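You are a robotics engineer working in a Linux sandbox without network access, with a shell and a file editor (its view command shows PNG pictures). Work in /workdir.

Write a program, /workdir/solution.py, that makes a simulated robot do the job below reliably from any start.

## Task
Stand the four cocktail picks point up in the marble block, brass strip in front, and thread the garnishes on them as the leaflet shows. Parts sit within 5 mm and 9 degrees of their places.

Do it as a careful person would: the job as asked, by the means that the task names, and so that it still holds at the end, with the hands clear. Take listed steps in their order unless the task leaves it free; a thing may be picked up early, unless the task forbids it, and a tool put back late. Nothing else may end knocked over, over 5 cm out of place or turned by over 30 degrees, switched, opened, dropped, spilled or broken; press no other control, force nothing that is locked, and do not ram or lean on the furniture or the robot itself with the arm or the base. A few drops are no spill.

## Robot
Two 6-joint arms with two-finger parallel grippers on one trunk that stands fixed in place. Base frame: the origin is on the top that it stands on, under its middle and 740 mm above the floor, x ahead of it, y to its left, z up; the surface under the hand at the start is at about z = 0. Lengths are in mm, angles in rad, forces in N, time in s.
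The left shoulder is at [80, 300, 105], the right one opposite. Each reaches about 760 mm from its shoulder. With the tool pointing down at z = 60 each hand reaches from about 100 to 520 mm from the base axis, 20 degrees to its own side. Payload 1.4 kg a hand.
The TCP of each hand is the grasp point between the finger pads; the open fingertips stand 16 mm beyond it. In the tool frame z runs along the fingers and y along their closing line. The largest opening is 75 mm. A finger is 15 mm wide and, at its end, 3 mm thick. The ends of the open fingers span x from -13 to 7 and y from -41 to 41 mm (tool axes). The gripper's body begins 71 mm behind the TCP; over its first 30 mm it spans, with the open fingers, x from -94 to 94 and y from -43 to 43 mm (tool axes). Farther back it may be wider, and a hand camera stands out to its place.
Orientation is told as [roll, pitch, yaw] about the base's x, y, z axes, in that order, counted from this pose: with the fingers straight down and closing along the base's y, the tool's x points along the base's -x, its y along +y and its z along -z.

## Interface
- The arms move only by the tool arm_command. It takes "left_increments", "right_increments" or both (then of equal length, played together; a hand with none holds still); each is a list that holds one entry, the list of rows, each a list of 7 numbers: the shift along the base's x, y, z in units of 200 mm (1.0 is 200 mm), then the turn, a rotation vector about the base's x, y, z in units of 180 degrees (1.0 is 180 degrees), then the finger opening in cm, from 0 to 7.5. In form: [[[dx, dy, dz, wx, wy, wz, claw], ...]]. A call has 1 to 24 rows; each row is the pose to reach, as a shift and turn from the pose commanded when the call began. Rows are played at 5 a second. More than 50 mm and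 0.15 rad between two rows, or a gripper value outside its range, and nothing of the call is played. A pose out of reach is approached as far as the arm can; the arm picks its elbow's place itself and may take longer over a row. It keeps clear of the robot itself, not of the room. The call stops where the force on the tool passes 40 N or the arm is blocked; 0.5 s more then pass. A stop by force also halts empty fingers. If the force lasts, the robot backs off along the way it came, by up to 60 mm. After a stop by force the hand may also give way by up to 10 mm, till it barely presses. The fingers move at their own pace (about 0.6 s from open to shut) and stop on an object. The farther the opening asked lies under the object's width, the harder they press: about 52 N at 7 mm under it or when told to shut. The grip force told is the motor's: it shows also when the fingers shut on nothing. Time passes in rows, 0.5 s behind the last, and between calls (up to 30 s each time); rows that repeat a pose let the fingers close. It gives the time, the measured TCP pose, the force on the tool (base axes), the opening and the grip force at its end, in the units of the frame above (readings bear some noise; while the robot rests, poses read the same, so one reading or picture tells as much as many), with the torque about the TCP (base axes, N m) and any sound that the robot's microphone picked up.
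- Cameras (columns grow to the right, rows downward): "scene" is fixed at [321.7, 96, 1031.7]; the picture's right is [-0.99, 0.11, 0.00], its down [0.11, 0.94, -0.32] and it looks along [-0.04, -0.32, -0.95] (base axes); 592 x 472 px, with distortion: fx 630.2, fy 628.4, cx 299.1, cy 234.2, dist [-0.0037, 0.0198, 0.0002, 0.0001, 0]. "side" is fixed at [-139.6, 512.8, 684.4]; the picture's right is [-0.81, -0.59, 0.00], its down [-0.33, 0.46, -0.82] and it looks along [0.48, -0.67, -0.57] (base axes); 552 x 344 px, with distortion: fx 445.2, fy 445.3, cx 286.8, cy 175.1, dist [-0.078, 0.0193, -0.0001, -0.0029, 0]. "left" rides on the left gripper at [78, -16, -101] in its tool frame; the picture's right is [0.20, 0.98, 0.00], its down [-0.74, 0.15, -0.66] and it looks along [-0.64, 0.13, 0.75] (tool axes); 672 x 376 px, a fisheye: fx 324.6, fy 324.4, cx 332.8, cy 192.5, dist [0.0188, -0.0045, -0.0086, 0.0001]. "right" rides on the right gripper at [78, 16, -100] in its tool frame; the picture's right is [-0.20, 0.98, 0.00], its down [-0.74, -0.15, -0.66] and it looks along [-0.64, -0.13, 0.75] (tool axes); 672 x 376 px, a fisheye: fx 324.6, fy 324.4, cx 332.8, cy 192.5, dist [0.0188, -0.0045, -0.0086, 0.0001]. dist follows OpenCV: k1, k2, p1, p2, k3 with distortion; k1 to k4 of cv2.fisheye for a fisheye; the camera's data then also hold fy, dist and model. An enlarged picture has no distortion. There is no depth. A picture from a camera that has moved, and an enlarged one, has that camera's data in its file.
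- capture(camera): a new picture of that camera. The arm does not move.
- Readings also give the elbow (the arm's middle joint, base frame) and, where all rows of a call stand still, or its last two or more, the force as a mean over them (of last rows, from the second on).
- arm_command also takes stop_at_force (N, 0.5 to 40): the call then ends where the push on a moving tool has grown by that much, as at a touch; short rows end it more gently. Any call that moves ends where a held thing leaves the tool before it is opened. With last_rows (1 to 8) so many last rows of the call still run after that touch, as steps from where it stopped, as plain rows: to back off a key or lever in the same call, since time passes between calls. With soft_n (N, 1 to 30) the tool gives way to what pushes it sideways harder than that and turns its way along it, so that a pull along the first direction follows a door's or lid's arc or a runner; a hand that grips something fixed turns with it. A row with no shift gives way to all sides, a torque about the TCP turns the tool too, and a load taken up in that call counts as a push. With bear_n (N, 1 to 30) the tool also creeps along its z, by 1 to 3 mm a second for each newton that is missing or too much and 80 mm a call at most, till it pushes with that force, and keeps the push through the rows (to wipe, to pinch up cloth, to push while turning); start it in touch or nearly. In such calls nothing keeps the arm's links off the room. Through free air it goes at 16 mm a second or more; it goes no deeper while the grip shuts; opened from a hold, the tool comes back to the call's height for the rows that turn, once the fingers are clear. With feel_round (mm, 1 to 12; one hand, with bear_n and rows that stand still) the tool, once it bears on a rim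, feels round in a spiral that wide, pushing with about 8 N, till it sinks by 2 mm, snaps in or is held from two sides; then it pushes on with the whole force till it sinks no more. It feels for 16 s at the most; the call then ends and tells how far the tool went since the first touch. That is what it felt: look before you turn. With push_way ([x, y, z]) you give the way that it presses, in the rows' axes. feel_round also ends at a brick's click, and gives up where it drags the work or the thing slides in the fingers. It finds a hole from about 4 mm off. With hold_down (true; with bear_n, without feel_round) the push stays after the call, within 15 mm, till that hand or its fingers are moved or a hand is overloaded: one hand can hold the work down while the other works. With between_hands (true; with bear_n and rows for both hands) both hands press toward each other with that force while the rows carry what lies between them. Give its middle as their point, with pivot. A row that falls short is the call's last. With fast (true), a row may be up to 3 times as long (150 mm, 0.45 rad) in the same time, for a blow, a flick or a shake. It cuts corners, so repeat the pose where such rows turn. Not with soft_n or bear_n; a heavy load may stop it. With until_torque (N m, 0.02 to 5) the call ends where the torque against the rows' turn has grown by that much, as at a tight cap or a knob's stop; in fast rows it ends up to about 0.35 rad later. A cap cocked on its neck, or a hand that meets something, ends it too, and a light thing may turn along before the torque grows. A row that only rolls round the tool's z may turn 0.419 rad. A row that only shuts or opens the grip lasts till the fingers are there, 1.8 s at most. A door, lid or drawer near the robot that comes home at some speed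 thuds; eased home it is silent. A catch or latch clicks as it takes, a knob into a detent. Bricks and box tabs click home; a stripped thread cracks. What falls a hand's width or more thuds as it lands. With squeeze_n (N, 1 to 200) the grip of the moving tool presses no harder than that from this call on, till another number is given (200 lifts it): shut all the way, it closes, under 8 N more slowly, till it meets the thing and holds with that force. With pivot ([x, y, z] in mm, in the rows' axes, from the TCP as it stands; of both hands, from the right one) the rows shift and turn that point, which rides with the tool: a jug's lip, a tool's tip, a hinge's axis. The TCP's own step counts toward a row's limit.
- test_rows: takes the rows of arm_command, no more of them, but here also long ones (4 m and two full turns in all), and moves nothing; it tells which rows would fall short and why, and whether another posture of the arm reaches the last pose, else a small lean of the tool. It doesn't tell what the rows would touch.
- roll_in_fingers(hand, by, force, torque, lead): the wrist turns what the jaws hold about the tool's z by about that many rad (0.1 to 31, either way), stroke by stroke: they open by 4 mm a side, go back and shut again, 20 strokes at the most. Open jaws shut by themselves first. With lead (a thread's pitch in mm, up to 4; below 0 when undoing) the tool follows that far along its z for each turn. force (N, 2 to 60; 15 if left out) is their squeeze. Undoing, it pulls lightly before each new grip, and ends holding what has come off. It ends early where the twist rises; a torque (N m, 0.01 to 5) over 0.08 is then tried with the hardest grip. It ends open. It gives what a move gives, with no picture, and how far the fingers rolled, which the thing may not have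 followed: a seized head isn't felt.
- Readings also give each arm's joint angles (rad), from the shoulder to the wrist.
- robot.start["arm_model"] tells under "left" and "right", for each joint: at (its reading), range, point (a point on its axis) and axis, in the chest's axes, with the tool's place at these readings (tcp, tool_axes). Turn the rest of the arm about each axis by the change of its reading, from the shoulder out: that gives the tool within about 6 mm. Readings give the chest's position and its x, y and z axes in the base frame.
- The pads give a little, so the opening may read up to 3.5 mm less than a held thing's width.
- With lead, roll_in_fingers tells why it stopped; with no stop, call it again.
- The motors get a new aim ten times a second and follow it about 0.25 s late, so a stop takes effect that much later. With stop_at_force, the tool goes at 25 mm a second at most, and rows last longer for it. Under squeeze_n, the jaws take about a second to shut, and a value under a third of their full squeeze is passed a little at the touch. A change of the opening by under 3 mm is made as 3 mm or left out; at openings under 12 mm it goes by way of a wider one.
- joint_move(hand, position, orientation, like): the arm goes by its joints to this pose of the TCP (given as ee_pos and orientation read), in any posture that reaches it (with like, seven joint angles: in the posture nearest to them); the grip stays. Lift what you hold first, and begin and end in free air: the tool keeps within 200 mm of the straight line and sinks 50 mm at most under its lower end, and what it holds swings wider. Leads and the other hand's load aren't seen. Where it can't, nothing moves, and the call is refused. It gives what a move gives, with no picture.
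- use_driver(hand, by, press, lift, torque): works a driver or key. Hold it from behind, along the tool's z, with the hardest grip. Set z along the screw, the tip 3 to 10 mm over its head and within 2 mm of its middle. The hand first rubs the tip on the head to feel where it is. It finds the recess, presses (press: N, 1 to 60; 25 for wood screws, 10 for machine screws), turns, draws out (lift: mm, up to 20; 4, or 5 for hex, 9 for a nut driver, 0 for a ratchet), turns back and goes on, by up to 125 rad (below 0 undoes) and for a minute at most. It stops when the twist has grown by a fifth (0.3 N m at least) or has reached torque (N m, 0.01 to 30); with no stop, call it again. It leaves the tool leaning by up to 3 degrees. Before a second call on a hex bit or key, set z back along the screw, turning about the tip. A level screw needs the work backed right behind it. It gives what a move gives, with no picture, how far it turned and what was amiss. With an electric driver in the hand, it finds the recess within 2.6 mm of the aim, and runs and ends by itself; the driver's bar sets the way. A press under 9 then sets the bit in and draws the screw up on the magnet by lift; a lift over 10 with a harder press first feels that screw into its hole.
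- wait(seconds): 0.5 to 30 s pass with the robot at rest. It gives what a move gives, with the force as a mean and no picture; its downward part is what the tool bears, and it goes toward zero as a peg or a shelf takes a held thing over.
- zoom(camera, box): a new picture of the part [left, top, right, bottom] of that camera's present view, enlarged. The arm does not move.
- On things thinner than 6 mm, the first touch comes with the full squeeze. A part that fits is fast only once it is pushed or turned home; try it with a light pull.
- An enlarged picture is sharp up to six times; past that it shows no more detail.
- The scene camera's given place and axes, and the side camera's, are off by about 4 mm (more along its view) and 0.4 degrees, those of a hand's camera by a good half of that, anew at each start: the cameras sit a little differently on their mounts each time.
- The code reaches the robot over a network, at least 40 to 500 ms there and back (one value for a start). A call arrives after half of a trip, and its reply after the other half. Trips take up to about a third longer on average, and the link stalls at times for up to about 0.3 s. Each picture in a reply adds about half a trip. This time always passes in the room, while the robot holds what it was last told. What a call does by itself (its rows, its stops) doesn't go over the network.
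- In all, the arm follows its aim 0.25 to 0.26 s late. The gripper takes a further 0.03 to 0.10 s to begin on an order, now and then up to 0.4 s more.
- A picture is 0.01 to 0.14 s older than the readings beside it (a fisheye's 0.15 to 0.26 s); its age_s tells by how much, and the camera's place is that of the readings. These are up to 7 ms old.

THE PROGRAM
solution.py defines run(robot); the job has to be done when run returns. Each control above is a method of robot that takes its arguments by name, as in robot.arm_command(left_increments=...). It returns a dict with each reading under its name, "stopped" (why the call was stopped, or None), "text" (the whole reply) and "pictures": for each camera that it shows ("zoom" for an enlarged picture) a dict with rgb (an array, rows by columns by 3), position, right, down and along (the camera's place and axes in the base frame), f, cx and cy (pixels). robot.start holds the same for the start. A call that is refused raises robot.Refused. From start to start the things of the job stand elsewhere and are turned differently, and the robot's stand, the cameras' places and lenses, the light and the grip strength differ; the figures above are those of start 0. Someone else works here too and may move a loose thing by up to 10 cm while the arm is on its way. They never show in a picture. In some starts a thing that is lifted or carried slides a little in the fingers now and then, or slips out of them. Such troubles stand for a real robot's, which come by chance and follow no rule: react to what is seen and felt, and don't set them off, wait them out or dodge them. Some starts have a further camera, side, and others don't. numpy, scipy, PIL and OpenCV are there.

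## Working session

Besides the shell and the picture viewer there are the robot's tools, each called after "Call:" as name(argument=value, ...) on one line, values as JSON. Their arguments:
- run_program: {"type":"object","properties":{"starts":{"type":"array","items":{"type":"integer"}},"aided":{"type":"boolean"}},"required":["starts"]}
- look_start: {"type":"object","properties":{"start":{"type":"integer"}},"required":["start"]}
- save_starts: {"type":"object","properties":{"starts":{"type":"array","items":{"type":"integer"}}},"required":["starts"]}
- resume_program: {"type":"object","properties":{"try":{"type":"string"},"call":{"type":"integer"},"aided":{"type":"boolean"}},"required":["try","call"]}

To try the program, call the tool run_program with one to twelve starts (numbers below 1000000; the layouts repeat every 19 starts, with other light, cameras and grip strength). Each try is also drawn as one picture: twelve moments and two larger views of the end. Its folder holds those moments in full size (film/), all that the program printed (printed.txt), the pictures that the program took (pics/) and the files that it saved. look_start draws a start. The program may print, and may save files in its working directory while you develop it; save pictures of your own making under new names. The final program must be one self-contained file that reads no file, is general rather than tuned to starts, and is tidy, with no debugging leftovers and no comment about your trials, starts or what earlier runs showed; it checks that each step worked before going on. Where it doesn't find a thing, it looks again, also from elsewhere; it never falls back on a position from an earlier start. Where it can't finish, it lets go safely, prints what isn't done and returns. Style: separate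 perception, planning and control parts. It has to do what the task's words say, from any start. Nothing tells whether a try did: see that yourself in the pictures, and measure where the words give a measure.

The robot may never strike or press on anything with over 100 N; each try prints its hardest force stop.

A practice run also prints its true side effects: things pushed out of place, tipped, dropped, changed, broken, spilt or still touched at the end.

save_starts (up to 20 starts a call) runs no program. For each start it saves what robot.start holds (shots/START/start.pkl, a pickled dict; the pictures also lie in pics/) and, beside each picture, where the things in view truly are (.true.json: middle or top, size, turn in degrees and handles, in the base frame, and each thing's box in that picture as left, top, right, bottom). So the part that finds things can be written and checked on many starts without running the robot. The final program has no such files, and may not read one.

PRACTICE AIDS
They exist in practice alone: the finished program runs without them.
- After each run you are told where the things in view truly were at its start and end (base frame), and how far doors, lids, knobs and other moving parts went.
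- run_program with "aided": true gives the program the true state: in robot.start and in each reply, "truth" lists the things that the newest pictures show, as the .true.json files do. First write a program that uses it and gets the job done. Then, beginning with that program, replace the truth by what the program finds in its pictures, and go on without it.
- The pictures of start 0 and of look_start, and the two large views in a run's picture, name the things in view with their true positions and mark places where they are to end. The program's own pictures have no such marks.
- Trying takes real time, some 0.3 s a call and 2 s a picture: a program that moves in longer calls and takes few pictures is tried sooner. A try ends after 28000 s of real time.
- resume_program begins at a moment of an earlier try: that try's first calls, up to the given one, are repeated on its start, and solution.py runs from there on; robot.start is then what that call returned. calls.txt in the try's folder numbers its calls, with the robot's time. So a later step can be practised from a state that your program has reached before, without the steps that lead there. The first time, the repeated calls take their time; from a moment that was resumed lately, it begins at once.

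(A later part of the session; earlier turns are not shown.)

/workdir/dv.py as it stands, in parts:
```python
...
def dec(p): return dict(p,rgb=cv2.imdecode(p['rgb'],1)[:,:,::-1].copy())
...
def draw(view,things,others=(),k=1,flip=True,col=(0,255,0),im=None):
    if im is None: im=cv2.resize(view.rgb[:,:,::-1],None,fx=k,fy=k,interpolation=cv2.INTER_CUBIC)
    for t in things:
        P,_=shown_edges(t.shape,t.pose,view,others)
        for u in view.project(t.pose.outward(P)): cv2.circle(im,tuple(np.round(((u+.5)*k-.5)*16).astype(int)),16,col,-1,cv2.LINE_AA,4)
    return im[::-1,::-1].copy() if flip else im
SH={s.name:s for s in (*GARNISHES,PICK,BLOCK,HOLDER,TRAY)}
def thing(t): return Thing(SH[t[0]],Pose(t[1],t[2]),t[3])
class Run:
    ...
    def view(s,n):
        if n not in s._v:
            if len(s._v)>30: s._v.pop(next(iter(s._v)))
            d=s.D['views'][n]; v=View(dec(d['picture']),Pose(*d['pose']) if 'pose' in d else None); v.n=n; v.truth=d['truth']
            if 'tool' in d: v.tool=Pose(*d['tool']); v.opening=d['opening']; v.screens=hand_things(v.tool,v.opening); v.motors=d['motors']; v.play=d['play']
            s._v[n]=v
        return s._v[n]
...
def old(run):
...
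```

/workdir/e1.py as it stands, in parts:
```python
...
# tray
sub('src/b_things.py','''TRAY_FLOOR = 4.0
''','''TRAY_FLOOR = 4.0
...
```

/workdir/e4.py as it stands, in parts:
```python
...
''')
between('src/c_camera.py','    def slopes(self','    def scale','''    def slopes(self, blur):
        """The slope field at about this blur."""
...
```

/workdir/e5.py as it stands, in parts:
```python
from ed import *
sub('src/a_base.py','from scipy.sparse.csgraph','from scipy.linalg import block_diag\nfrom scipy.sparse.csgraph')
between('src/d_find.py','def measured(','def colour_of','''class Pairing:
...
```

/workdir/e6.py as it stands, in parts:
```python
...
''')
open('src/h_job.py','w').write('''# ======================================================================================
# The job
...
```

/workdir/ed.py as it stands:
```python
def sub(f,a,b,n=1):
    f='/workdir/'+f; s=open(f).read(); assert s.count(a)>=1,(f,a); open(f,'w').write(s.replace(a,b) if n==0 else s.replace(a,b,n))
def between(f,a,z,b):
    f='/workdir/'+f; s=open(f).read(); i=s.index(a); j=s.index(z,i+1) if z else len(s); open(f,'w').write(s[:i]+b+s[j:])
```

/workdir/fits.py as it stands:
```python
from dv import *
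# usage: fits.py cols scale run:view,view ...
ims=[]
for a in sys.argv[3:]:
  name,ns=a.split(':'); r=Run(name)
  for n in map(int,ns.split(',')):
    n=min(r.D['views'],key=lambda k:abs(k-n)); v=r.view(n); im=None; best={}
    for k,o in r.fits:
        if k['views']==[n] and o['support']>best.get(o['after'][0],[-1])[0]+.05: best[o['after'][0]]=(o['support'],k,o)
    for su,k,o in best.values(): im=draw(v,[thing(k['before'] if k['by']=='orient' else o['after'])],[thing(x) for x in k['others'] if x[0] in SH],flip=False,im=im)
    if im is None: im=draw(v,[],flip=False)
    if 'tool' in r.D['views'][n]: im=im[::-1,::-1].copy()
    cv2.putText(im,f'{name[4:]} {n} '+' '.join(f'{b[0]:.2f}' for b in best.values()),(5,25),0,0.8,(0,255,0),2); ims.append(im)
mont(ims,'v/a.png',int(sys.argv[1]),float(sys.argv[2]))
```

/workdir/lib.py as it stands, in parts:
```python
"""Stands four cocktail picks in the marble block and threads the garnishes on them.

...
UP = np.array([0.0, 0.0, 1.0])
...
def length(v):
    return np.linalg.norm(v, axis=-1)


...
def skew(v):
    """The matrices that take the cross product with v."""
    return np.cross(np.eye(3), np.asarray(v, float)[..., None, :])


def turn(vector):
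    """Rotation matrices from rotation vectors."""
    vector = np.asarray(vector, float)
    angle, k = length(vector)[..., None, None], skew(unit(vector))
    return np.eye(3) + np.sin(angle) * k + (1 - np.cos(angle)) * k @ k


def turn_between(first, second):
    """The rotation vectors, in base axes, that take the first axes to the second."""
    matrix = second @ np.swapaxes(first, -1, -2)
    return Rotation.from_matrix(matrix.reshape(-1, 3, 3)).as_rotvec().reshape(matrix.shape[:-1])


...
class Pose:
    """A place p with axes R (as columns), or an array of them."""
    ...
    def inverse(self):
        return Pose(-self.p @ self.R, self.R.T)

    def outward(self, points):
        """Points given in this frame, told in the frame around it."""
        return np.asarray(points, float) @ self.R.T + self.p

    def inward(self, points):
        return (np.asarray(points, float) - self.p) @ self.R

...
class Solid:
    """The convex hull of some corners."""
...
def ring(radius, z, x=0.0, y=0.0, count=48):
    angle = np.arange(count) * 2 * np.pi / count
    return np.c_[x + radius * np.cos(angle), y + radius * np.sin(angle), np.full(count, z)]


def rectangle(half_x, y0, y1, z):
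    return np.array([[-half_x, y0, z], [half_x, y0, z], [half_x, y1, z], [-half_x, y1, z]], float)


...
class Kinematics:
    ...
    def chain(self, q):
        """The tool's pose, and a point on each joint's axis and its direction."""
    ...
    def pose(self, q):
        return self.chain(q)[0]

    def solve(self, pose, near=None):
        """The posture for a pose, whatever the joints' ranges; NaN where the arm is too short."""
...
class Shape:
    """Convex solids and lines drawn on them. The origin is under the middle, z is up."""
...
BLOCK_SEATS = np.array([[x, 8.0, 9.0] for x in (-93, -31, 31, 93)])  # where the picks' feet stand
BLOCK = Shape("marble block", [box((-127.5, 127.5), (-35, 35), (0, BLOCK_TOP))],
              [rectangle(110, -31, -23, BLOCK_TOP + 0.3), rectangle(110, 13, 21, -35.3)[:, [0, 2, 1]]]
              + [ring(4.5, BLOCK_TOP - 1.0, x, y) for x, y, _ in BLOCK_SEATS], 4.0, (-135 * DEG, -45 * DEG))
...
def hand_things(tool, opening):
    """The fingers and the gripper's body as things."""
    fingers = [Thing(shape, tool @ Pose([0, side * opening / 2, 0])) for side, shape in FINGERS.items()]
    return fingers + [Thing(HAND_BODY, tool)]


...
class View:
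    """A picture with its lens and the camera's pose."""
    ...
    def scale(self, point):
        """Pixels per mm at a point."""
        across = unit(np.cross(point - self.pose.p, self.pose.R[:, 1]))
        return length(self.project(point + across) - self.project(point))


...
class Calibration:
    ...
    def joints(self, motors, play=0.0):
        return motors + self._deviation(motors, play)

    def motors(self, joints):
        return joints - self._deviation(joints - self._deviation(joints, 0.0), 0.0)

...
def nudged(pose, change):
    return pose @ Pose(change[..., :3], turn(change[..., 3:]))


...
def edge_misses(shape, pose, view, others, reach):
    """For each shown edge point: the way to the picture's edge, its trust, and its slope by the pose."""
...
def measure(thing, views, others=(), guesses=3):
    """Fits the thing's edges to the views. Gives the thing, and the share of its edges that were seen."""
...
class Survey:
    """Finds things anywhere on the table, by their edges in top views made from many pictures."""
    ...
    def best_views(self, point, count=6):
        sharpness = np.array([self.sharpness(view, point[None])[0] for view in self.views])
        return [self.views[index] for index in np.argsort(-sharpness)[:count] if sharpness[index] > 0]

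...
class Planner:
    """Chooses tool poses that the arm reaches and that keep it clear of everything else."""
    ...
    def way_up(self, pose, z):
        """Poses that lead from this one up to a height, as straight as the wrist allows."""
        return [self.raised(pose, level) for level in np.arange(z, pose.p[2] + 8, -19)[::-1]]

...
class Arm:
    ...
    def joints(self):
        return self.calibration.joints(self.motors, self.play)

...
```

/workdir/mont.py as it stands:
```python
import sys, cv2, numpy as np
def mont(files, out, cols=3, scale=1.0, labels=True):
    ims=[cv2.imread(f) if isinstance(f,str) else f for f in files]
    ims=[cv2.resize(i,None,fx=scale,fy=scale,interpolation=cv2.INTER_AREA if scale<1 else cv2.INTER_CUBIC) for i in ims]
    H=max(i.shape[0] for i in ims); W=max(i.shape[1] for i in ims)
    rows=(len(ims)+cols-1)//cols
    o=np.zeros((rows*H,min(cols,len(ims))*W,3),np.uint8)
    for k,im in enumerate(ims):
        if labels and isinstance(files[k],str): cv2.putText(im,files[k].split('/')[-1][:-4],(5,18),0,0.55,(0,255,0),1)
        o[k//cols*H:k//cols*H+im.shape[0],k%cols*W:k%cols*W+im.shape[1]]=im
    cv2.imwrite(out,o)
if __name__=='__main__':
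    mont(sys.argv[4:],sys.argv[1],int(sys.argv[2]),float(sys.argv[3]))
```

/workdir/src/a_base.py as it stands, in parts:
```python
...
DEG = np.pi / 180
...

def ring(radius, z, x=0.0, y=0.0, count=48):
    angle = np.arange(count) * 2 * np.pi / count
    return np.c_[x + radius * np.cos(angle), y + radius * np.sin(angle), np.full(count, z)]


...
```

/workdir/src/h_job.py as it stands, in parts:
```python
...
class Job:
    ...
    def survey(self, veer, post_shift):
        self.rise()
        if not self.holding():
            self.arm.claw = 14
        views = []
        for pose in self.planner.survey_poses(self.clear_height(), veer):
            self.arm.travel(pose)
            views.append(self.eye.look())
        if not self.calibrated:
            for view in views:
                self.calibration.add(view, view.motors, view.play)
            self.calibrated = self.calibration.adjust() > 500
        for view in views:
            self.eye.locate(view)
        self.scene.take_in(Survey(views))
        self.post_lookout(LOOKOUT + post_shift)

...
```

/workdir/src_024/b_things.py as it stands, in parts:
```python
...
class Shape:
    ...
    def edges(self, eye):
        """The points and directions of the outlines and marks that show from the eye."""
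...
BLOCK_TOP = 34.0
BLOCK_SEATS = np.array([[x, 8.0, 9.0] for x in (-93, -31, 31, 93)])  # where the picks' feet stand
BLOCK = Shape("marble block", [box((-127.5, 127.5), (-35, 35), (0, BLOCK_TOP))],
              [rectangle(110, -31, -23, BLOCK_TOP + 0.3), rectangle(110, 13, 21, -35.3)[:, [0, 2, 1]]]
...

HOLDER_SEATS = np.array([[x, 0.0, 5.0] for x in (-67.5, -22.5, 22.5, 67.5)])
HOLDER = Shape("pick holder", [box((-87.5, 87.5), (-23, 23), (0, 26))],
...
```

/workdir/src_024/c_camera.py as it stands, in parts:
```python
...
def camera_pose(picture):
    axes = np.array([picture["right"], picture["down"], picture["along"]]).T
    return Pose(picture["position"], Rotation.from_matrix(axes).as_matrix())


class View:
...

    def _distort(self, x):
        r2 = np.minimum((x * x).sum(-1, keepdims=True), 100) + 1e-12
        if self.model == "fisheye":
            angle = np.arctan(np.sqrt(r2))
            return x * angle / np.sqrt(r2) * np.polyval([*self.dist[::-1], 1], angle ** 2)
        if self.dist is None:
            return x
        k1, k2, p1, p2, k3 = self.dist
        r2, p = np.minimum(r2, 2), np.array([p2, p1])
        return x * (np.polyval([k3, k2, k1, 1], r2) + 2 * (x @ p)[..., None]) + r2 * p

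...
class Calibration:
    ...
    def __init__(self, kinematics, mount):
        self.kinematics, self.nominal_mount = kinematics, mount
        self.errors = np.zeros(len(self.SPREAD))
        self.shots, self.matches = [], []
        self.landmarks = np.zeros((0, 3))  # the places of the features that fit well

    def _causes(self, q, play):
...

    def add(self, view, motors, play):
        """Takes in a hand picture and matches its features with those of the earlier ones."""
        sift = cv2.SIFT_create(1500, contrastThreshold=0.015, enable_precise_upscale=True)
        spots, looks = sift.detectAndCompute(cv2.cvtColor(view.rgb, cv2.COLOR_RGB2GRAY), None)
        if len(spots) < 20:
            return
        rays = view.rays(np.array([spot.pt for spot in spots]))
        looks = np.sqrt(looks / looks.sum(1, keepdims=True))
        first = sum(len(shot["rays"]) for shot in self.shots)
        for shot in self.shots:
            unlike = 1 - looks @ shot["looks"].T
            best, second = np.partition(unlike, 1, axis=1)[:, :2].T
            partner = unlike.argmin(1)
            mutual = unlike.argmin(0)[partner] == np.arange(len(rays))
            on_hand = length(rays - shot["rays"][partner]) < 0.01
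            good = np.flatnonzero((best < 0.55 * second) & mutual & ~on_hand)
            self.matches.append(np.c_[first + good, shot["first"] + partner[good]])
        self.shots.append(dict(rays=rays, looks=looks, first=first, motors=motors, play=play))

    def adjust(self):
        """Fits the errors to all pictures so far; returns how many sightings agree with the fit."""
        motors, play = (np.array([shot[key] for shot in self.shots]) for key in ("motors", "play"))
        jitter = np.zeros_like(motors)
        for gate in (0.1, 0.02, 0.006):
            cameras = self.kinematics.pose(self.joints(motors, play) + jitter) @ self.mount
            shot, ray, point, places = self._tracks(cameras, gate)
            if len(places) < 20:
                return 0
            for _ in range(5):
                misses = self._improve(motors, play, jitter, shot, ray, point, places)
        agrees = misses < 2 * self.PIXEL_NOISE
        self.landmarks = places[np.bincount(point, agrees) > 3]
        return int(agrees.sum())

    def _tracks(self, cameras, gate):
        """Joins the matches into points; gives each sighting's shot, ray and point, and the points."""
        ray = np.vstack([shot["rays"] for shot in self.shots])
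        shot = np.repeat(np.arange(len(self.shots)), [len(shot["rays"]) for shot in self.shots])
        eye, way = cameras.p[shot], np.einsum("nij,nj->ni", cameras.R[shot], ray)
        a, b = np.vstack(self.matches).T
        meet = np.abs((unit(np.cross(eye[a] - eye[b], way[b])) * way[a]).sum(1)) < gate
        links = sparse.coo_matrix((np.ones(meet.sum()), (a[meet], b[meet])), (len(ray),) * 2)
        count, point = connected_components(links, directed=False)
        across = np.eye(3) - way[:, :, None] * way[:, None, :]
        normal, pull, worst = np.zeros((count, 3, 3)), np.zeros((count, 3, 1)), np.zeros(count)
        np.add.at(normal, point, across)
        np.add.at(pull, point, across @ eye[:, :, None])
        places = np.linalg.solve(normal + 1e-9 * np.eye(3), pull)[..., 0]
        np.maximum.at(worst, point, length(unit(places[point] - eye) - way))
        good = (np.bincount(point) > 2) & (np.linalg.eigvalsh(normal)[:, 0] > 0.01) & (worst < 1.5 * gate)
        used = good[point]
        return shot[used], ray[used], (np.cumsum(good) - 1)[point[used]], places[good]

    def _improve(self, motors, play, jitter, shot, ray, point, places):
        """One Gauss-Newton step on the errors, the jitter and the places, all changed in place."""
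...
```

View /workdir/v/a.png

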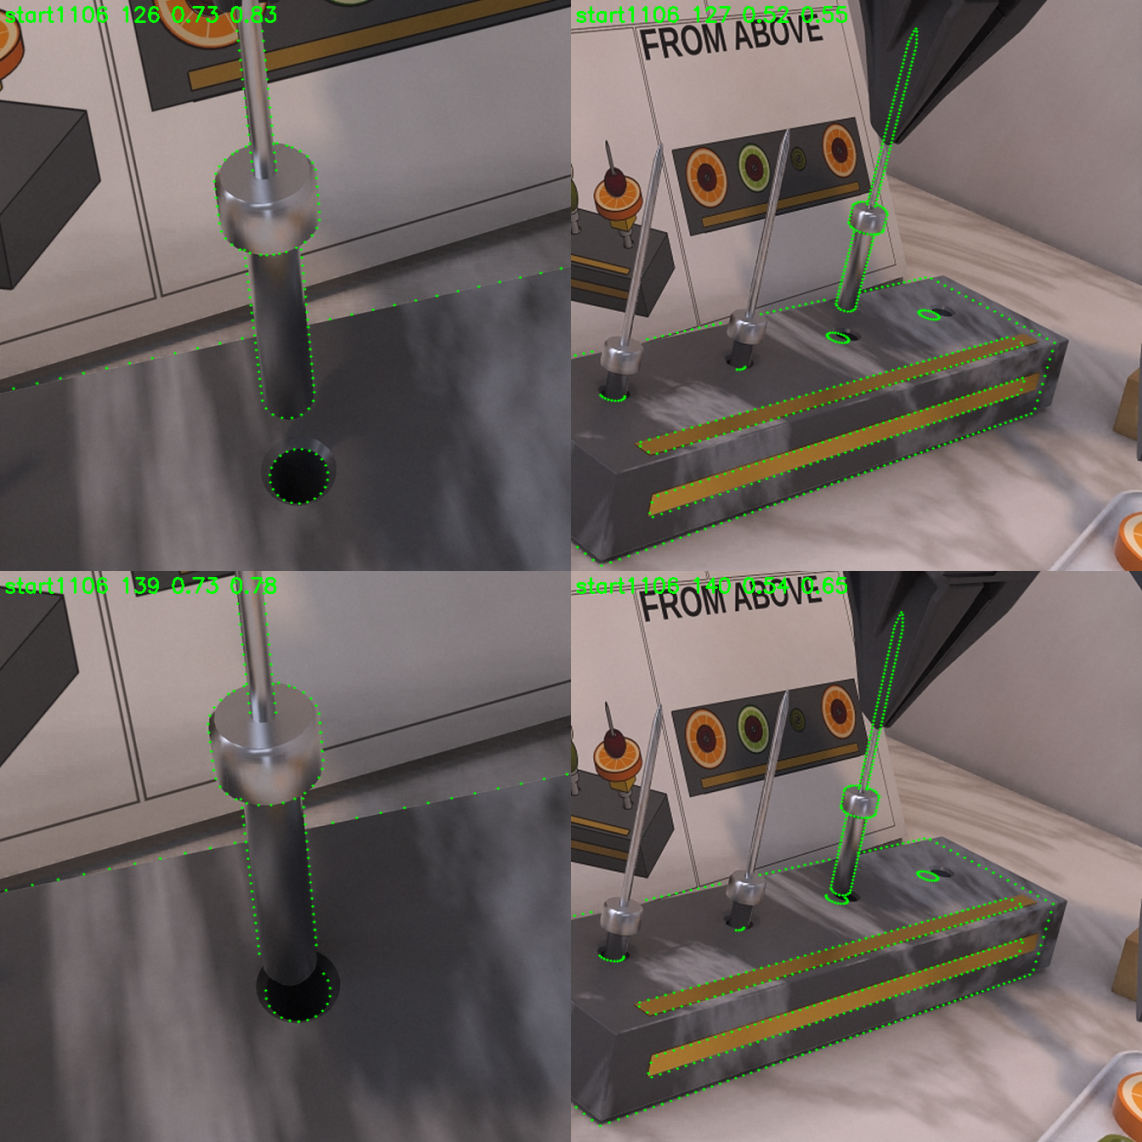

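```bash
cd /workdir && cat > e7.py <<'EOF'
from ed import *
between('src/c_camera.py','    def add(self','    def adjust(','''    def _matches(self, rays, looks):
        """Pairs of one of these features and one in the pictures so far that look alike."""
        pairs = [np.zeros((0, 2), int)]
        for shot in self.shots:
            unlike = 1 - looks @ shot["looks"].T
            best, second = np.partition(unlike, 1, axis=1)[:, :2].T
            partner = unlike.argmin(1)
            mutual = unlike.argmin(0)[partner] == np.arange(len(rays))
            on_hand = length(rays - shot["rays"][partner]) < 0.01
            good = np.flatnonzero((best < 0.55 * second) & mutual & ~on_hand)
            pairs.append(np.c_[good, shot["first"] + partner[good]])
        return np.vstack(pairs)

    def add(self, view):
        """Takes in a hand picture and matches its features with those of the earlier ones."""
        rays, looks = view.features()
        if len(rays) > 20:
            first = sum(len(shot["rays"]) for shot in self.shots)
            self.matches.append(self._matches(rays, looks) + [first, 0])
            self.shots.append(dict(rays=rays, looks=looks, first=first, motors=view.motors, play=view.play))

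    def resect(self, view):
        """The pose of any camera, by the landmarks that its picture shows; None if these are too few."""
        rays, looks = view.features()
        if len(rays) <= 20:
            return None
        pairs = {(mine, self.landmark_of[theirs]) for mine, theirs in self._matches(rays, looks) if theirs in self.landmark_of}
        if len(pairs) < 15:
            return None
        mine, landmarks = np.array(sorted(pairs)).T
        found, rotation, shift, agreeing = cv2.solvePnPRansac(
            self.landmarks[landmarks], rays[mine, :2] / rays[mine, 2:], np.eye(3), None,
            iterationsCount=500, reprojectionError=0.006, confidence=0.9999)
        self.dev = len(pairs), found and len(agreeing)
        return Pose(shift[:, 0], turn(rotation[:, 0])).inverse() if found and len(agreeing) >= 15 else None

''')
sub('src/c_camera.py','''    def _distort(self, x):''','''    def features(self):
        """The rays to the picture's distinct spots, and how each spot looks."""
        sift = cv2.SIFT_create(1500, contrastThreshold=0.015, enable_precise_upscale=True)
        spots, looks = sift.detectAndCompute(cv2.cvtColor(self.rgb, cv2.COLOR_RGB2GRAY), None)
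        if not spots:
            return np.zeros((0, 3)), np.zeros((0, 128))
        return self.rays(np.array([spot.pt for spot in spots])), np.sqrt(looks / looks.sum(1, keepdims=True))

    def _distort(self, x):''')
sub('src/c_camera.py','''        self.landmarks = np.zeros((0, 3))  # the places of the features that fit well
''','''        self.landmarks, self.landmark_of = np.zeros((0, 3)), {}  # the places of the features that fit well
''')
sub('src/c_camera.py','''        jitter = np.zeros_like(motors)
''','''        rays, jitter = np.vstack([shot["rays"] for shot in self.shots]), np.zeros_like(motors)
        shots = np.repeat(np.arange(len(self.shots)), [len(shot["rays"]) for shot in self.shots])
''')
sub('src/c_camera.py','shot, ray, point, places = self._tracks(cameras, gate)','feature, point, places = self._tracks(cameras.p[shots], np.einsum("nij,nj->ni", cameras.R[shots], rays), gate)')
sub('src/c_camera.py','self._improve(motors, play, jitter, shot, ray, point, places)','self._improve(motors, play, jitter, shots[feature], rays[feature], point, places)')
sub('src/c_camera.py','''        self.landmarks = places[np.bincount(point, agrees) > 3]
''','''        sure = np.bincount(point, agrees) > 3
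        self.landmarks, number = places[sure], np.cumsum(sure) - 1
        self.landmark_of = dict(zip(feature[sure[point]], number[point[sure[point]]]))
''')
between('src/c_camera.py','    def _tracks(','        a, b = np.vstack(self.matches).T','''    def _tracks(self, eye, way, gate):
        """Joins matched features whose rays meet into points; gives the features, their points and the places."""
''')
sub('src/c_camera.py','(len(ray),) * 2)','(len(way),) * 2)')
sub('src/c_camera.py','return shot[used], ray[used], (np','return np.flatnonzero(used), (np')
sub('src/h_job.py','self.calibration.add(view, view.motors, view.play)','self.calibration.add(view)')
EOF
python3 e7.py && python3 build.py && cat > t48.py <<'EOF'
from dv import *
import glob
def reg(view,lm,others,shift,angle,g=3):
    sp=np.diag([shift]*3+[angle]*3); sp[:3,3:]=angle*skew(lm.pose.inward(view.pose.p))
    seen,su=measure(lm._replace(doubt=sp@sp.T),[view],others,g); return lm.pose@seen.pose.inverse()@view.pose,su,lm.pose.inward(seen.pose.p)
for d in sorted(glob.glob('runs/'+sys.argv[1])):
  try: r=Run(d[5:])
  except FileNotFoundError: continue
  C=r.C; C.errors=0*C.errors
  for v in r.survey(): C.add(v)
  C.adjust()
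  O=[(k,o) for k,o in r.fits if k['by']=='orient']; wide,zoom=r.view(O[0][0]['views'][0]),r.view(O[1][0]['views'][0])
  B=thing(O[1][0]['before']); oth=[thing(x) for x in O[1][0]['others'] if x[0] in SH]
  P=C.resect(wide); old=zoom.pose; V=r.D['views']
  if P is None: print(d,'none'); continue
  zoom.pose=P@camera_pose(V[wide.n]['picture']).inverse()@camera_pose(V[zoom.n]['picture'])
  Q,su,dd=reg(zoom,B,oth,0.5,0.004)
  print(d[5:],C.dev,'old',round(O[1][1]['support'],2),'new',round(su,2),'d',dd,'cam moved',np.round(P.p-old.p),flush=True)
EOF
python3 t48.py '020*' > /tmp/a.txt & python3 t48.py '025*'; wait; cat /tmp/a.txt
```

```text
025_start1003 (196, 106) old 0.68 new 0.58 d [-0.7   1.8   0.54] cam moved [ 5. -1.  2.]
025_start1006 (167, 94) old 0.59 new 0.51 d [1.14 0.61 2.19] cam moved [ -3. -11.   2.]
025_start1014 (166, 97) old 0.49 new 0.59 d [-0.62  1.24  0.34] cam moved [-4. -1. -4.]
025_start1016 (138, 77) old 0.57 new 0.57 d [-0.96  1.41  0.33] cam moved [ 1. -1.  2.]
025_start1101 (170, 103) old 0.61 new 0.59 d [0.56 1.04 1.89] cam moved [-1. -8.  3.]
025_start1102 (136, 89) old 0.5 new 0.57 d [0.   0.94 1.02] cam moved [-6. -1.  1.]
025_start1103 (161, 86) old 0.64 new 0.63 d [-1.03  1.92 -0.05] cam moved [ 2. -2. -2.]
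025_start1104 (129, 68) old 0.69 new 0.57 d [0.08 1.07 1.01] cam moved [ 8. -4.  3.]
025_start1105 (163, 90) old 0.5 new 0.57 d [-0.49  1.44  0.7 ] cam moved [-4. -1. -3.]
025_start1106 (147, 72) old 0.39 new 0.53 d [-0.44  1.45  0.99] cam moved [-11. -14.   7.]
020_start1001 (141, 85) old 0.61 new 0.63 d [0.04 1.29 1.01] cam moved [ 2. -5. -8.]
020_start1006 (145, 94) old 0.56 new 0.55 d [1.06 0.23 1.58] cam moved [ -7. -10.   2.]
020_start1007 (122, 75) old 0.5 new 0.59 d [-0.47  1.28  0.76] cam moved [-4. -0. -2.]
020_start1008 (146, 80) old 0.58 new 0.55 d [-0.33  0.82  0.13] cam moved [-3. -4.  2.]
020_start1014 (199, 111) old 0.51 new 0.59 d [-0.62  1.38  0.45] cam moved [-4. -2. -3.]
020_start1015 (136, 79) old 0.67 new 0.65 d [-0.34  1.37  0.55] cam moved [ 2. -2.  1.]
020_start1020 (207, 119) old 0.63 new 0.6 d [0.   1.7  1.35] cam moved [ 6. -2. -7.]
020_start1023 (141, 73) old 0.55 new 0.58 d [-0.29  1.58  1.06] cam moved [ 1. -3.  0.]
```

```bash
cd /workdir && cat > t49.py <<'EOF'
from dv import *
import glob
# store resected poses of all side views
for d in sorted(glob.glob('runs/'+sys.argv[1])):
  try: r=Run(d[5:])
  except FileNotFoundError: continue
  C=r.C; C.errors=0*C.errors
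  for v in r.survey(): C.add(v)
  C.adjust()
  O=[(k,o) for k,o in r.fits if k['by']=='orient']; wide,zoom=r.view(O[0][0]['views'][0]),r.view(O[1][0]['views'][0])
  P=C.resect(wide); V=r.D['views']; Z=P@camera_pose(V[wide.n]['picture']).inverse()@camera_pose(V[zoom.n]['picture'])
  pickle.dump(dict(zoom=V[zoom.n]['picture'],wide=V[wide.n]['picture'],P=(P.p,P.R),Z=(Z.p,Z.R),B=O[1][0]['before'],oth=O[1][0]['others'],screens=V[zoom.n]['tool'],
     survey=[(V[v.n]['picture'],V[v.n]['pose'],V[v.n]['tool']) for v in r.survey()]),open(f'/tmp/side_{d[5:]}.pkl','wb'))
EOF
python3 t49.py '020*' & python3 t49.py '025*'; wait; cat > t50.py <<'EOF'
from dv import *
import glob
def reg(view,lm,others,shift,angle,g=3):
    sp=np.diag([shift]*3+[angle]*3); sp[:3,3:]=angle*skew(lm.pose.inward(view.pose.p))
    seen,su=measure(lm._replace(doubt=sp@sp.T),[view],others,g); return lm.pose@seen.pose.inverse()@view.pose,su,lm.pose.inward(seen.pose.p)
def load(n):
    D=pickle.load(open(f'/tmp/side_{n}.pkl','rb')); z=View(dec(D['zoom']),Pose(*D['Z'])); z.screens=hand_things(Pose(*D['screens']),75)
    return D,z,thing(D['B']),[thing(x) for x in D['oth'] if x[0] in SH]
if __name__=='__main__':
  ims=[]
  for n in sys.argv[1:]:
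    D,z,B,oth=load(n); z.pose,su,_=reg(z,B,oth,.5,.004); im=draw(z,[B],oth,k=2); ims.append(im[330:1050])
  cv2.imwrite('v/a.png',np.vstack(ims))
EOF
python3 t50.py 025_start1106 025_start1104
```

```text
(no output)
```

View /workdir/v/a.png

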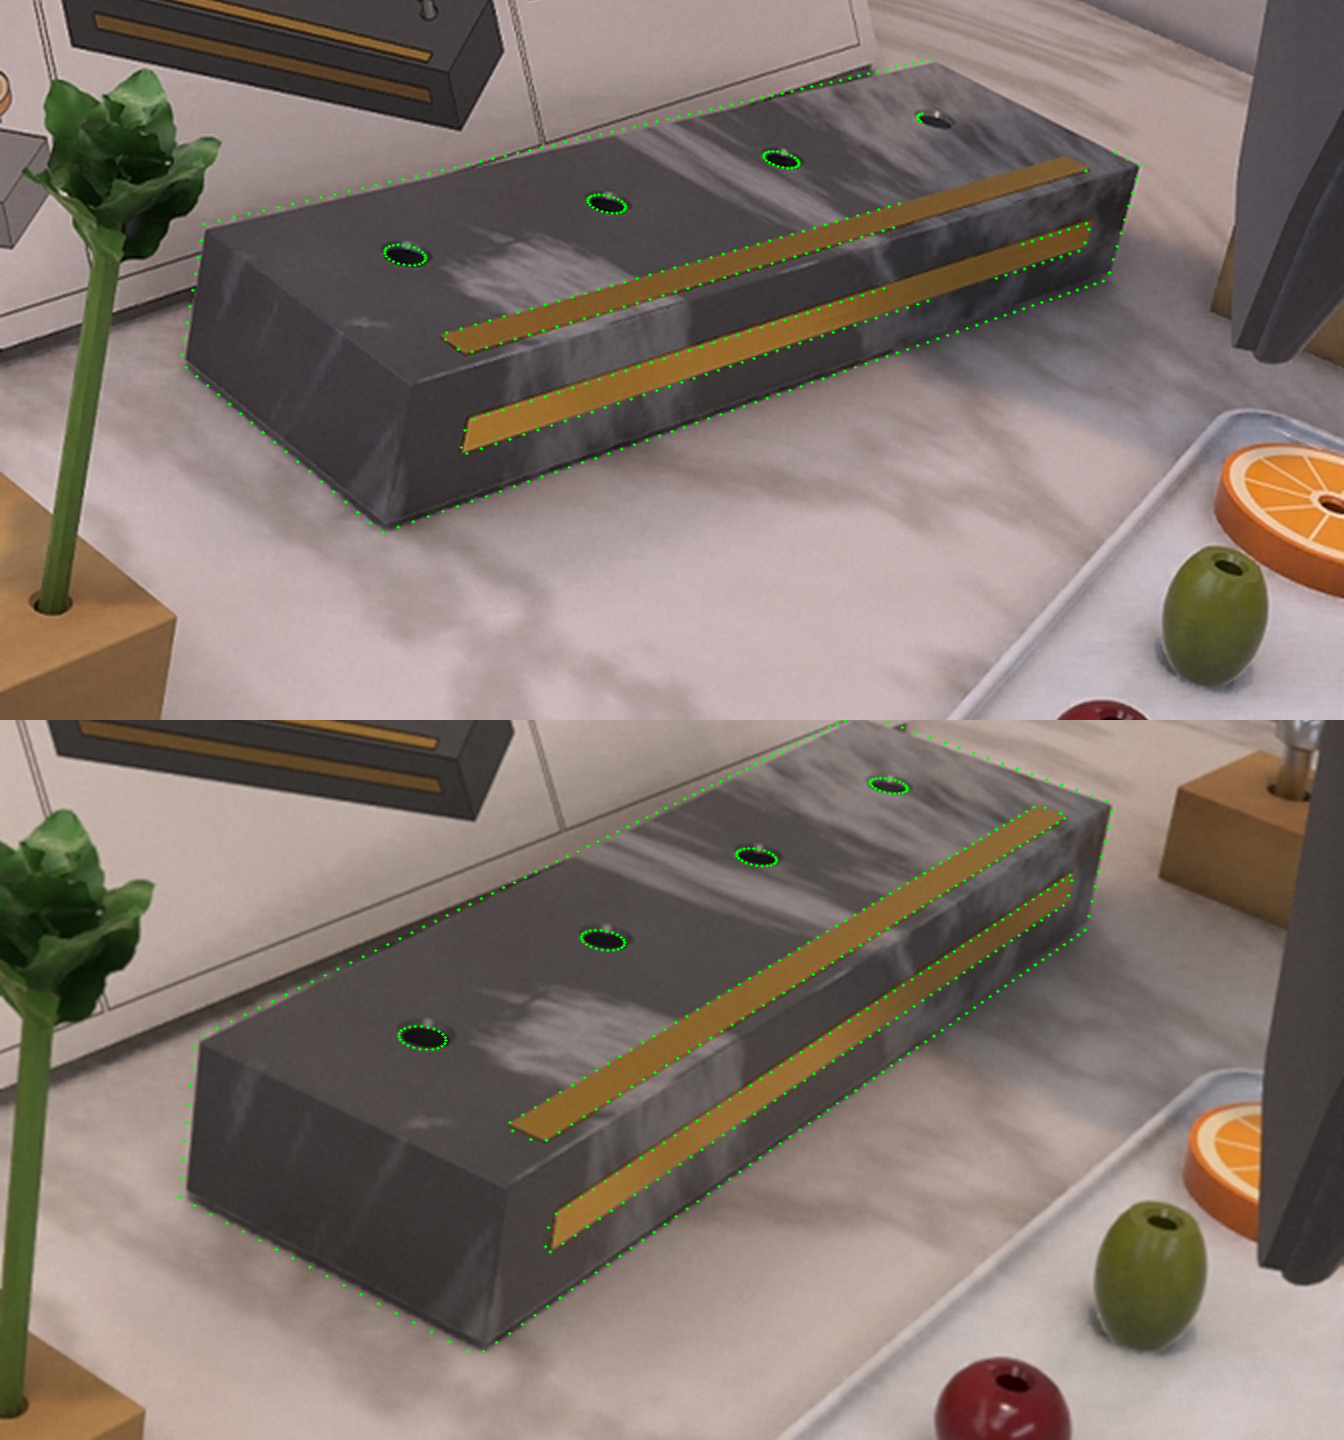

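```bash
cd /workdir && cat > t51.py <<'EOF'
from t50 import *
P=dict(L=127.5,W=35,ct=1,cv=1,cb=1,sx=110,s0=-31,s1=-23,sz=.3,fx=110,f0=13,f1=21,fy=.3,hr=4.5,hd=1)
def mk(L,W,ct,cv,cb,sx,s0,s1,sz,fx,f0,f1,fy,hr,hd):
    c=[rectangle(L-ct,-W+ct,W-ct,34),rectangle(L-cb,-W+cb,W-cb,0)]+[rectangle(L-a,-W+b,W-b,z) for a,b in((cv,0),(0,cv)) for z in(max(cb,.01),34-ct)]
    return Shape("marble block",[Solid(np.vstack(c))],[rectangle(sx,s0,s1,34+sz),rectangle(fx,f0,f1,-W-fy)[:,[0,2,1]]]+[ring(hr,34-hd,x,y) for x,y,_ in BLOCK_SEATS],4.0,BLOCK.yaws)
cases=[]
for f in sorted(glob.glob('/tmp/side_*.pkl'))[int(sys.argv[1])::2]:
    D,z,B,oth=load(f[10:-4]); V=[]
    for pic,pose,tool in D['survey']: v=View(dec(pic),Pose(*pose)); v.screens=hand_things(Pose(*tool),14); V.append(v)
    z0=z.pose; z.pose,su,_=reg(z,B,[],.5,.004)
    cases.append((z,B,Survey(V).best_views(B.pose.outward(34*UP)),z0))
def fit(shape,pose,views,sig):
    tot=np.zeros(6)
    for reach in (.7,.5,.35,.3):
        N=np.diag(np.array(sig)**-2.); b=-N@tot; T=[]
        for v in views:
            w,t,s=edge_misses(shape,pose,v,[],reach); W=s.T*t/(len(t)*np.hypot(.08,.25/v.scale(pose.p))**2); N=N+W@s; b=b+W@w; T.extend(t*np.exp(-.5*(w/.35)**2))
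        d=np.linalg.solve(N,b); tot+=d; pose=nudged(pose,d)
    return np.mean(T),pose
def ev(P,show=False):
    sh=mk(**P); S=[];dd=[]
    for z,B,V,z0 in cases:
        a,pa=fit(sh,B.pose,[z],[2,2,2,.005,.005,.005]); b,pb=fit(sh,B.pose,V,[2,2,2,.005,.005,.01]); S.append((a,b))
        dd.append(pb.inward((z0@z.pose.inverse()@pa).p))
    if show: print(np.mean(S,0),np.mean(dd,0),np.std(dd,0))
    return np.mean(S)
ev(dict(P,ct=0.01,cv=0.01,cb=0.01),1); best=ev(P,1)
for step in (.5,.5,.25):
    for k in P:
        for s in (step,-step):
            Q=dict(P); Q[k]=round(Q[k]+s,2)
            if k[0]=='c' and Q[k]<0: continue
            e=ev(Q)
            if e>best+.001: best,P=e,Q; break
print(P); ev(P,1)
EOF
timeout 560 python3 t51.py 0 > /tmp/a.txt & timeout 560 python3 t51.py 1; wait; cat /tmp/a.txt
```

```text
[0.47 0.41] [0.36 1.21 0.91] [0.74 0.38 0.33]
[0.44 0.47] [0.03 1.31 0.53] [0.73 0.28 0.19]
{'L': 128.0, 'W': 34.5, 'ct': 1, 'cv': 1, 'cb': 1, 'sx': 110, 's0': -31, 's1': -22.75, 'sz': 0.3, 'fx': 110, 'f0': 13, 'f1': 21.5, 'fy': 0.3, 'hr': 4.25, 'hd': 1.5}
[0.61 0.52] [0.06 1.29 0.54] [0.79 0.4  0.23]
[0.5  0.41] [-0.05  1.5   0.88] [0.45 0.32 0.25]
[0.47 0.49] [-0.3   1.74  0.46] [0.24 0.25 0.18]
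{'L': 128.0, 'W': 34.5, 'ct': 1, 'cv': 0.75, 'cb': 1, 'sx': 110, 's0': -31.25, 's1': -23, 'sz': 0.3, 'fx': 110, 'f0': 12.75, 'f1': 21, 'fy': 0.3, 'hr': 4.25, 'hd': 1.5}
[0.66 0.55] [-0.29  1.56  0.6 ] [0.37 0.4  0.2 ]
```

```bash
cd /workdir && cat > e8.py <<'EOF'
from ed import *
between('src/b_things.py','BLOCK = Shape(','HOLDER_SEATS','''BLOCK = Shape("marble block", [bevelled_box((-128, 128), (-34.5, 34.5), (0, BLOCK_TOP))],
              [rectangle(110, -31, -23, BLOCK_TOP + 0.3), rectangle(110, 13, 21.2, -34.8)[:, [0, 2, 1]]]
              + [ring(4.35, BLOCK_TOP - 1.4, x, y) for x, y, _ in BLOCK_SEATS], 4.0, (-135 * DEG, -45 * DEG))

''')
sub('src/a_base.py','def ring(','''def bevelled_box(*ranges):
    """A box with 1 mm taken off its edges."""
    inward = np.array(list(product((1, -1), repeat=3)))
    return Solid(np.vstack([list(product(*ranges)) + inward * axes for axes in 1 - np.eye(3)]))


def ring(''')
EOF
grep -q bevelled_box src/a_base.py || python3 e8.py; python3 build.py; cat > t52.py <<'EOF'
from t50 import *
for n in sys.argv[1:]:
    r=Run(n); D,z,B,oth=load(n); z.pose,su,_=reg(z,B,oth,1,.004)
    lp=np.array([x[2]['left_ee_pos'] for x in r.log[150:] if x[0]=='arm_command']); print(n,su,'left ptp',np.ptp(lp,axis=0))
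    out=[]
    for k,o in [f for f in r.fits if f[0]['by']=='orient'][2:50:3]:
        v=r.view(k['views'][0]); v.pose=z.pose; Q,su,d=reg(v,B,[thing(x) for x in k['others'] if x[0] in SH],.01,.002); out.append(f'{su:.2f}{np.round(d,1)}')
    print(*out)
EOF
python3 t52.py 025_start1104 025_start1016 025_start1006 | sed 's/  */ /g; s/\[ /[/g; s/ \]/]/g'
```

```text
025_start1104 0.683690903936577 left ptp [0.4 0.9 0.3]
0.72[-0.3 1.9 1.2] 0.71[-0.8 3.7 1.8] 0.65[-0.9 4.3 2.2] 0.62[-0.2 4. 3.1] 0.58[-0.1 3.9 3.4] 0.58[-0.2 4. 3.3] 0.58[-0.2 4.1 3.2] 0.54[0.3 3.6 3.7] 0.57[-0.1 3.9 3.2] 0.57[0. 3.8 3.4] 0.56[-0.1 3.9 3.2] 0.55[0.1 3.6 3.4] 0.55[-0.1 3.8 3.2] 0.55[-0.1 3.8 3.2] 0.55[-0.1 3.8 3.2] 0.53[-0. 3.7 3.2]
025_start1016 0.6518019911584028 left ptp [0.4 0.8 0.7]
0.70[-1.1 2.1 0.9] 0.58[-0.3 3. 2.7] 0.48[-0.3 3. 2.8] 0.49[-0.1 2.9 2.9] 0.44[0. 2.4 2.5] 0.43[0.1 2.3 2.4] 0.43[0.1 2.1 2.3] 0.43[0.1 2.1 2.2] 0.46[-0.1 1.7 1.7] 0.46[0.1 1.8 1.9] 0.44[0.2 1.7 1.9] 0.42[0. 1.8 1.9] 0.47[0. 1.4 1.5] 0.47[-0.1 1.4 1.4] 0.43[-0. 1.6 1.6] 0.44[0.1 1.5 1.7]
025_start1006 0.6605289309410065 left ptp [0.3 1.2 0.4]
0.71[-0.6 1.6 1.3] 0.66[-1.3 2.9 1.9] 0.65[-1.4 3. 1.9] 0.58[-0.7 2.5 2.2] 0.54[-0.3 2.1 2.2] 0.54[0.3 1.5 2.2] 0.55[0.2 1.4 1.9] 0.55[-0.1 1.4 1.6] 0.56[-0.2 1.3 1.4] 0.52[-0.4 1.3 1.] 0.51[-0.4 1.2 0.9] 0.53[0.1 0.8 1.1] 0.55[-0. 0.9 1.1] 0.50[0. 0.6 0.8] 0.50[0. 0.7 0.9] 0.52[-0.1 0.7 0.7]
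```

```bash
cd /workdir && python3 fits.py 2 0.7 025_start1105:265,269,270,273; awk '$1==266||$1==270' runs/025_start1105/notes.txt | sed 's/  */ /g' | grep 'fit obs'
```

```text
266 fit observe orange wheel 0.85 [455.9 -73.2 152. ] d [ 0.6 0.5 -0. ] lean [ 0.3 -0.4]
266 fit observe orange wheel 0.74 [456.5 -72.9 152.1] d [0.6 0.3 0.1] lean [ 0.4 -0.4]
266 fit observe pick 0.73 [453.4 -73.8 5. ] d [-0.2 -0. -0.2] lean [0.6 1. ]
266 fit observe pick 0.80 [452.2 -73.2 4.9] d [-0.6 1. 0. ] lean [1.2 0.1]
270 fit observe orange wheel 0.86 [454. -73.6 130. ] d [ 0. 0. -0.] lean [ 0.8 -0.2]
270 fit observe orange wheel 0.77 [454.3 -73.3 129.4] d [ 0.3 0.4 -0.7] lean [ 1. -0.2]
270 fit observe pick 0.75 [453.5 -73.7 4.9] d [-0.1 0.1 -0.3] lean [0.5 1.2]
270 fit observe pick 0.72 [453.2 -74.4 5.7] d [ 0.1 -0.3 0.1] lean [0. 1.8]
```

View /workdir/v/a.png

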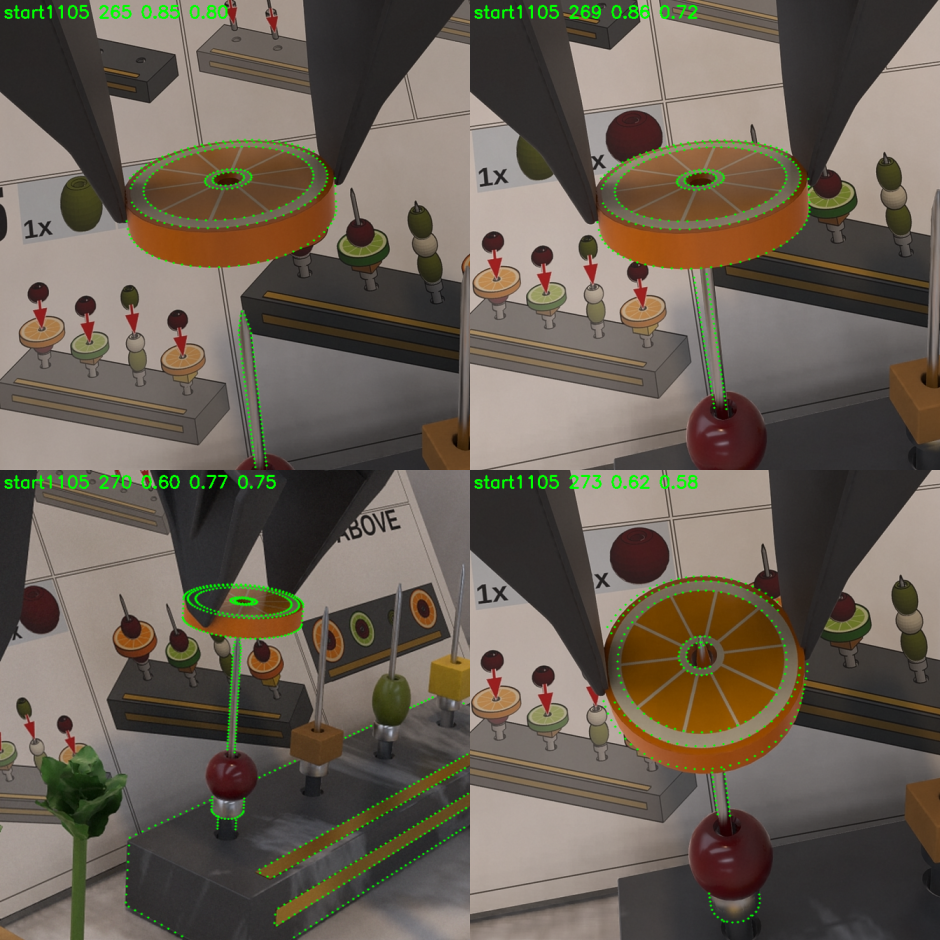

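```bash
cd /workdir && grep -E -B9 -m1 'SETBACK' runs/025_start1014/notes.txt | sed 's/  */ /g' | cut -c1-120 | grep -v fit; cat > t53.py <<'EOF'
from dv import *
r=Run('025_start1014'); P=Planner(r.C); K=r.K
L=[x for x in r.log if x[0]=='arm_command']; q=np.array(L[-2][2]['right_joint angles'])[K.JOINTS]; j=r.C.joints(q); T=K.pose(j)
print(q,K.low,K.high,T.p,T.yaw/DEG)
for p in P.way_up(T,215):
    a=K.solve(p); b=K.solve(p,j); print(p.p,round(length(turn_between(T.R,p.R))/DEG),r.C.motors(a),b,length((K.chain(a)[1][3]-P.base)[:2])); j=a
EOF
python3 t53.py
```

```text
130 glide 1 True [392.1 -87.8 148.6] err [ 0.3 -0.3 1. ] F [-4.1, -1.8, -3.3] op 22.0
131 travel 1 None [ 168.9 -316.8 120.2] err [ 2.5 -0.5 0.8] F [0.6, 1.3, 2.4] op 22.0
133 glide 1 True [ 169.1 -315.9 80. ] err [-1. -0.3 -0.8] F [0.3, 1.0, 2.2] op 22.0
137 settle 3 True [ 169. -316.1 75.1] err [ 0.4 -0.4 -0.7] F [0.5, -1.3, -1.2] op 22.0
139 fingers (0,) {} -> 2.1 31.4
140 glide 1 True [ 168.9 -317.8 31.1] err [-1. -0.6 -2.6] F [-0.7, -0.2, -1.9] op 2.1
140 == PUT pick heading -10
140 SETBACK the way is out of reach
[ 0.05 -0.8   2.33  1.35  1.88  0.76] [-2.58 -1.54  0.03 -1.54  0.03 -2.06] [3.02 2.06 3.05 1.54 3.11 2.06] [ 167.07 -314.1   115.94] -45.45826041690891
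[ 167.07 -314.1   139.  ] 0 [ 0.05 -0.77  2.22  1.42  1.88  0.76] [ 0.05 -0.76  2.23  1.42  1.87  0.8 ] 74.69070130820671
[ 167.07 -314.1   158.  ] 0 [ 0.05 -0.74  2.13  1.48  1.88  0.76] [ 0.05 -0.74  2.14  1.48  1.87  0.8 ] 74.69058549987349
[ 181.94 -316.05  177.  ] 0 [ 0.03 -0.66  2.03  1.49  1.87  0.73] [ 0.03 -0.65  2.04  1.49  1.87  0.78] 88.94008772614809
[ 196.81 -318.01  196.  ] 4 [ 0.02 -0.64  1.96  1.48  1.88  0.72] [ 0.02 -0.63  1.96  1.48  1.88  0.77] 87.0132008723169
[ 167.07 -314.1   215.  ] 38 [-1.18 -1.25  2.14  1.39  0.96 -0.07] [ 1.96 -0.75  2.19  2.54  2.18  3.12] 74.58670098213037
```

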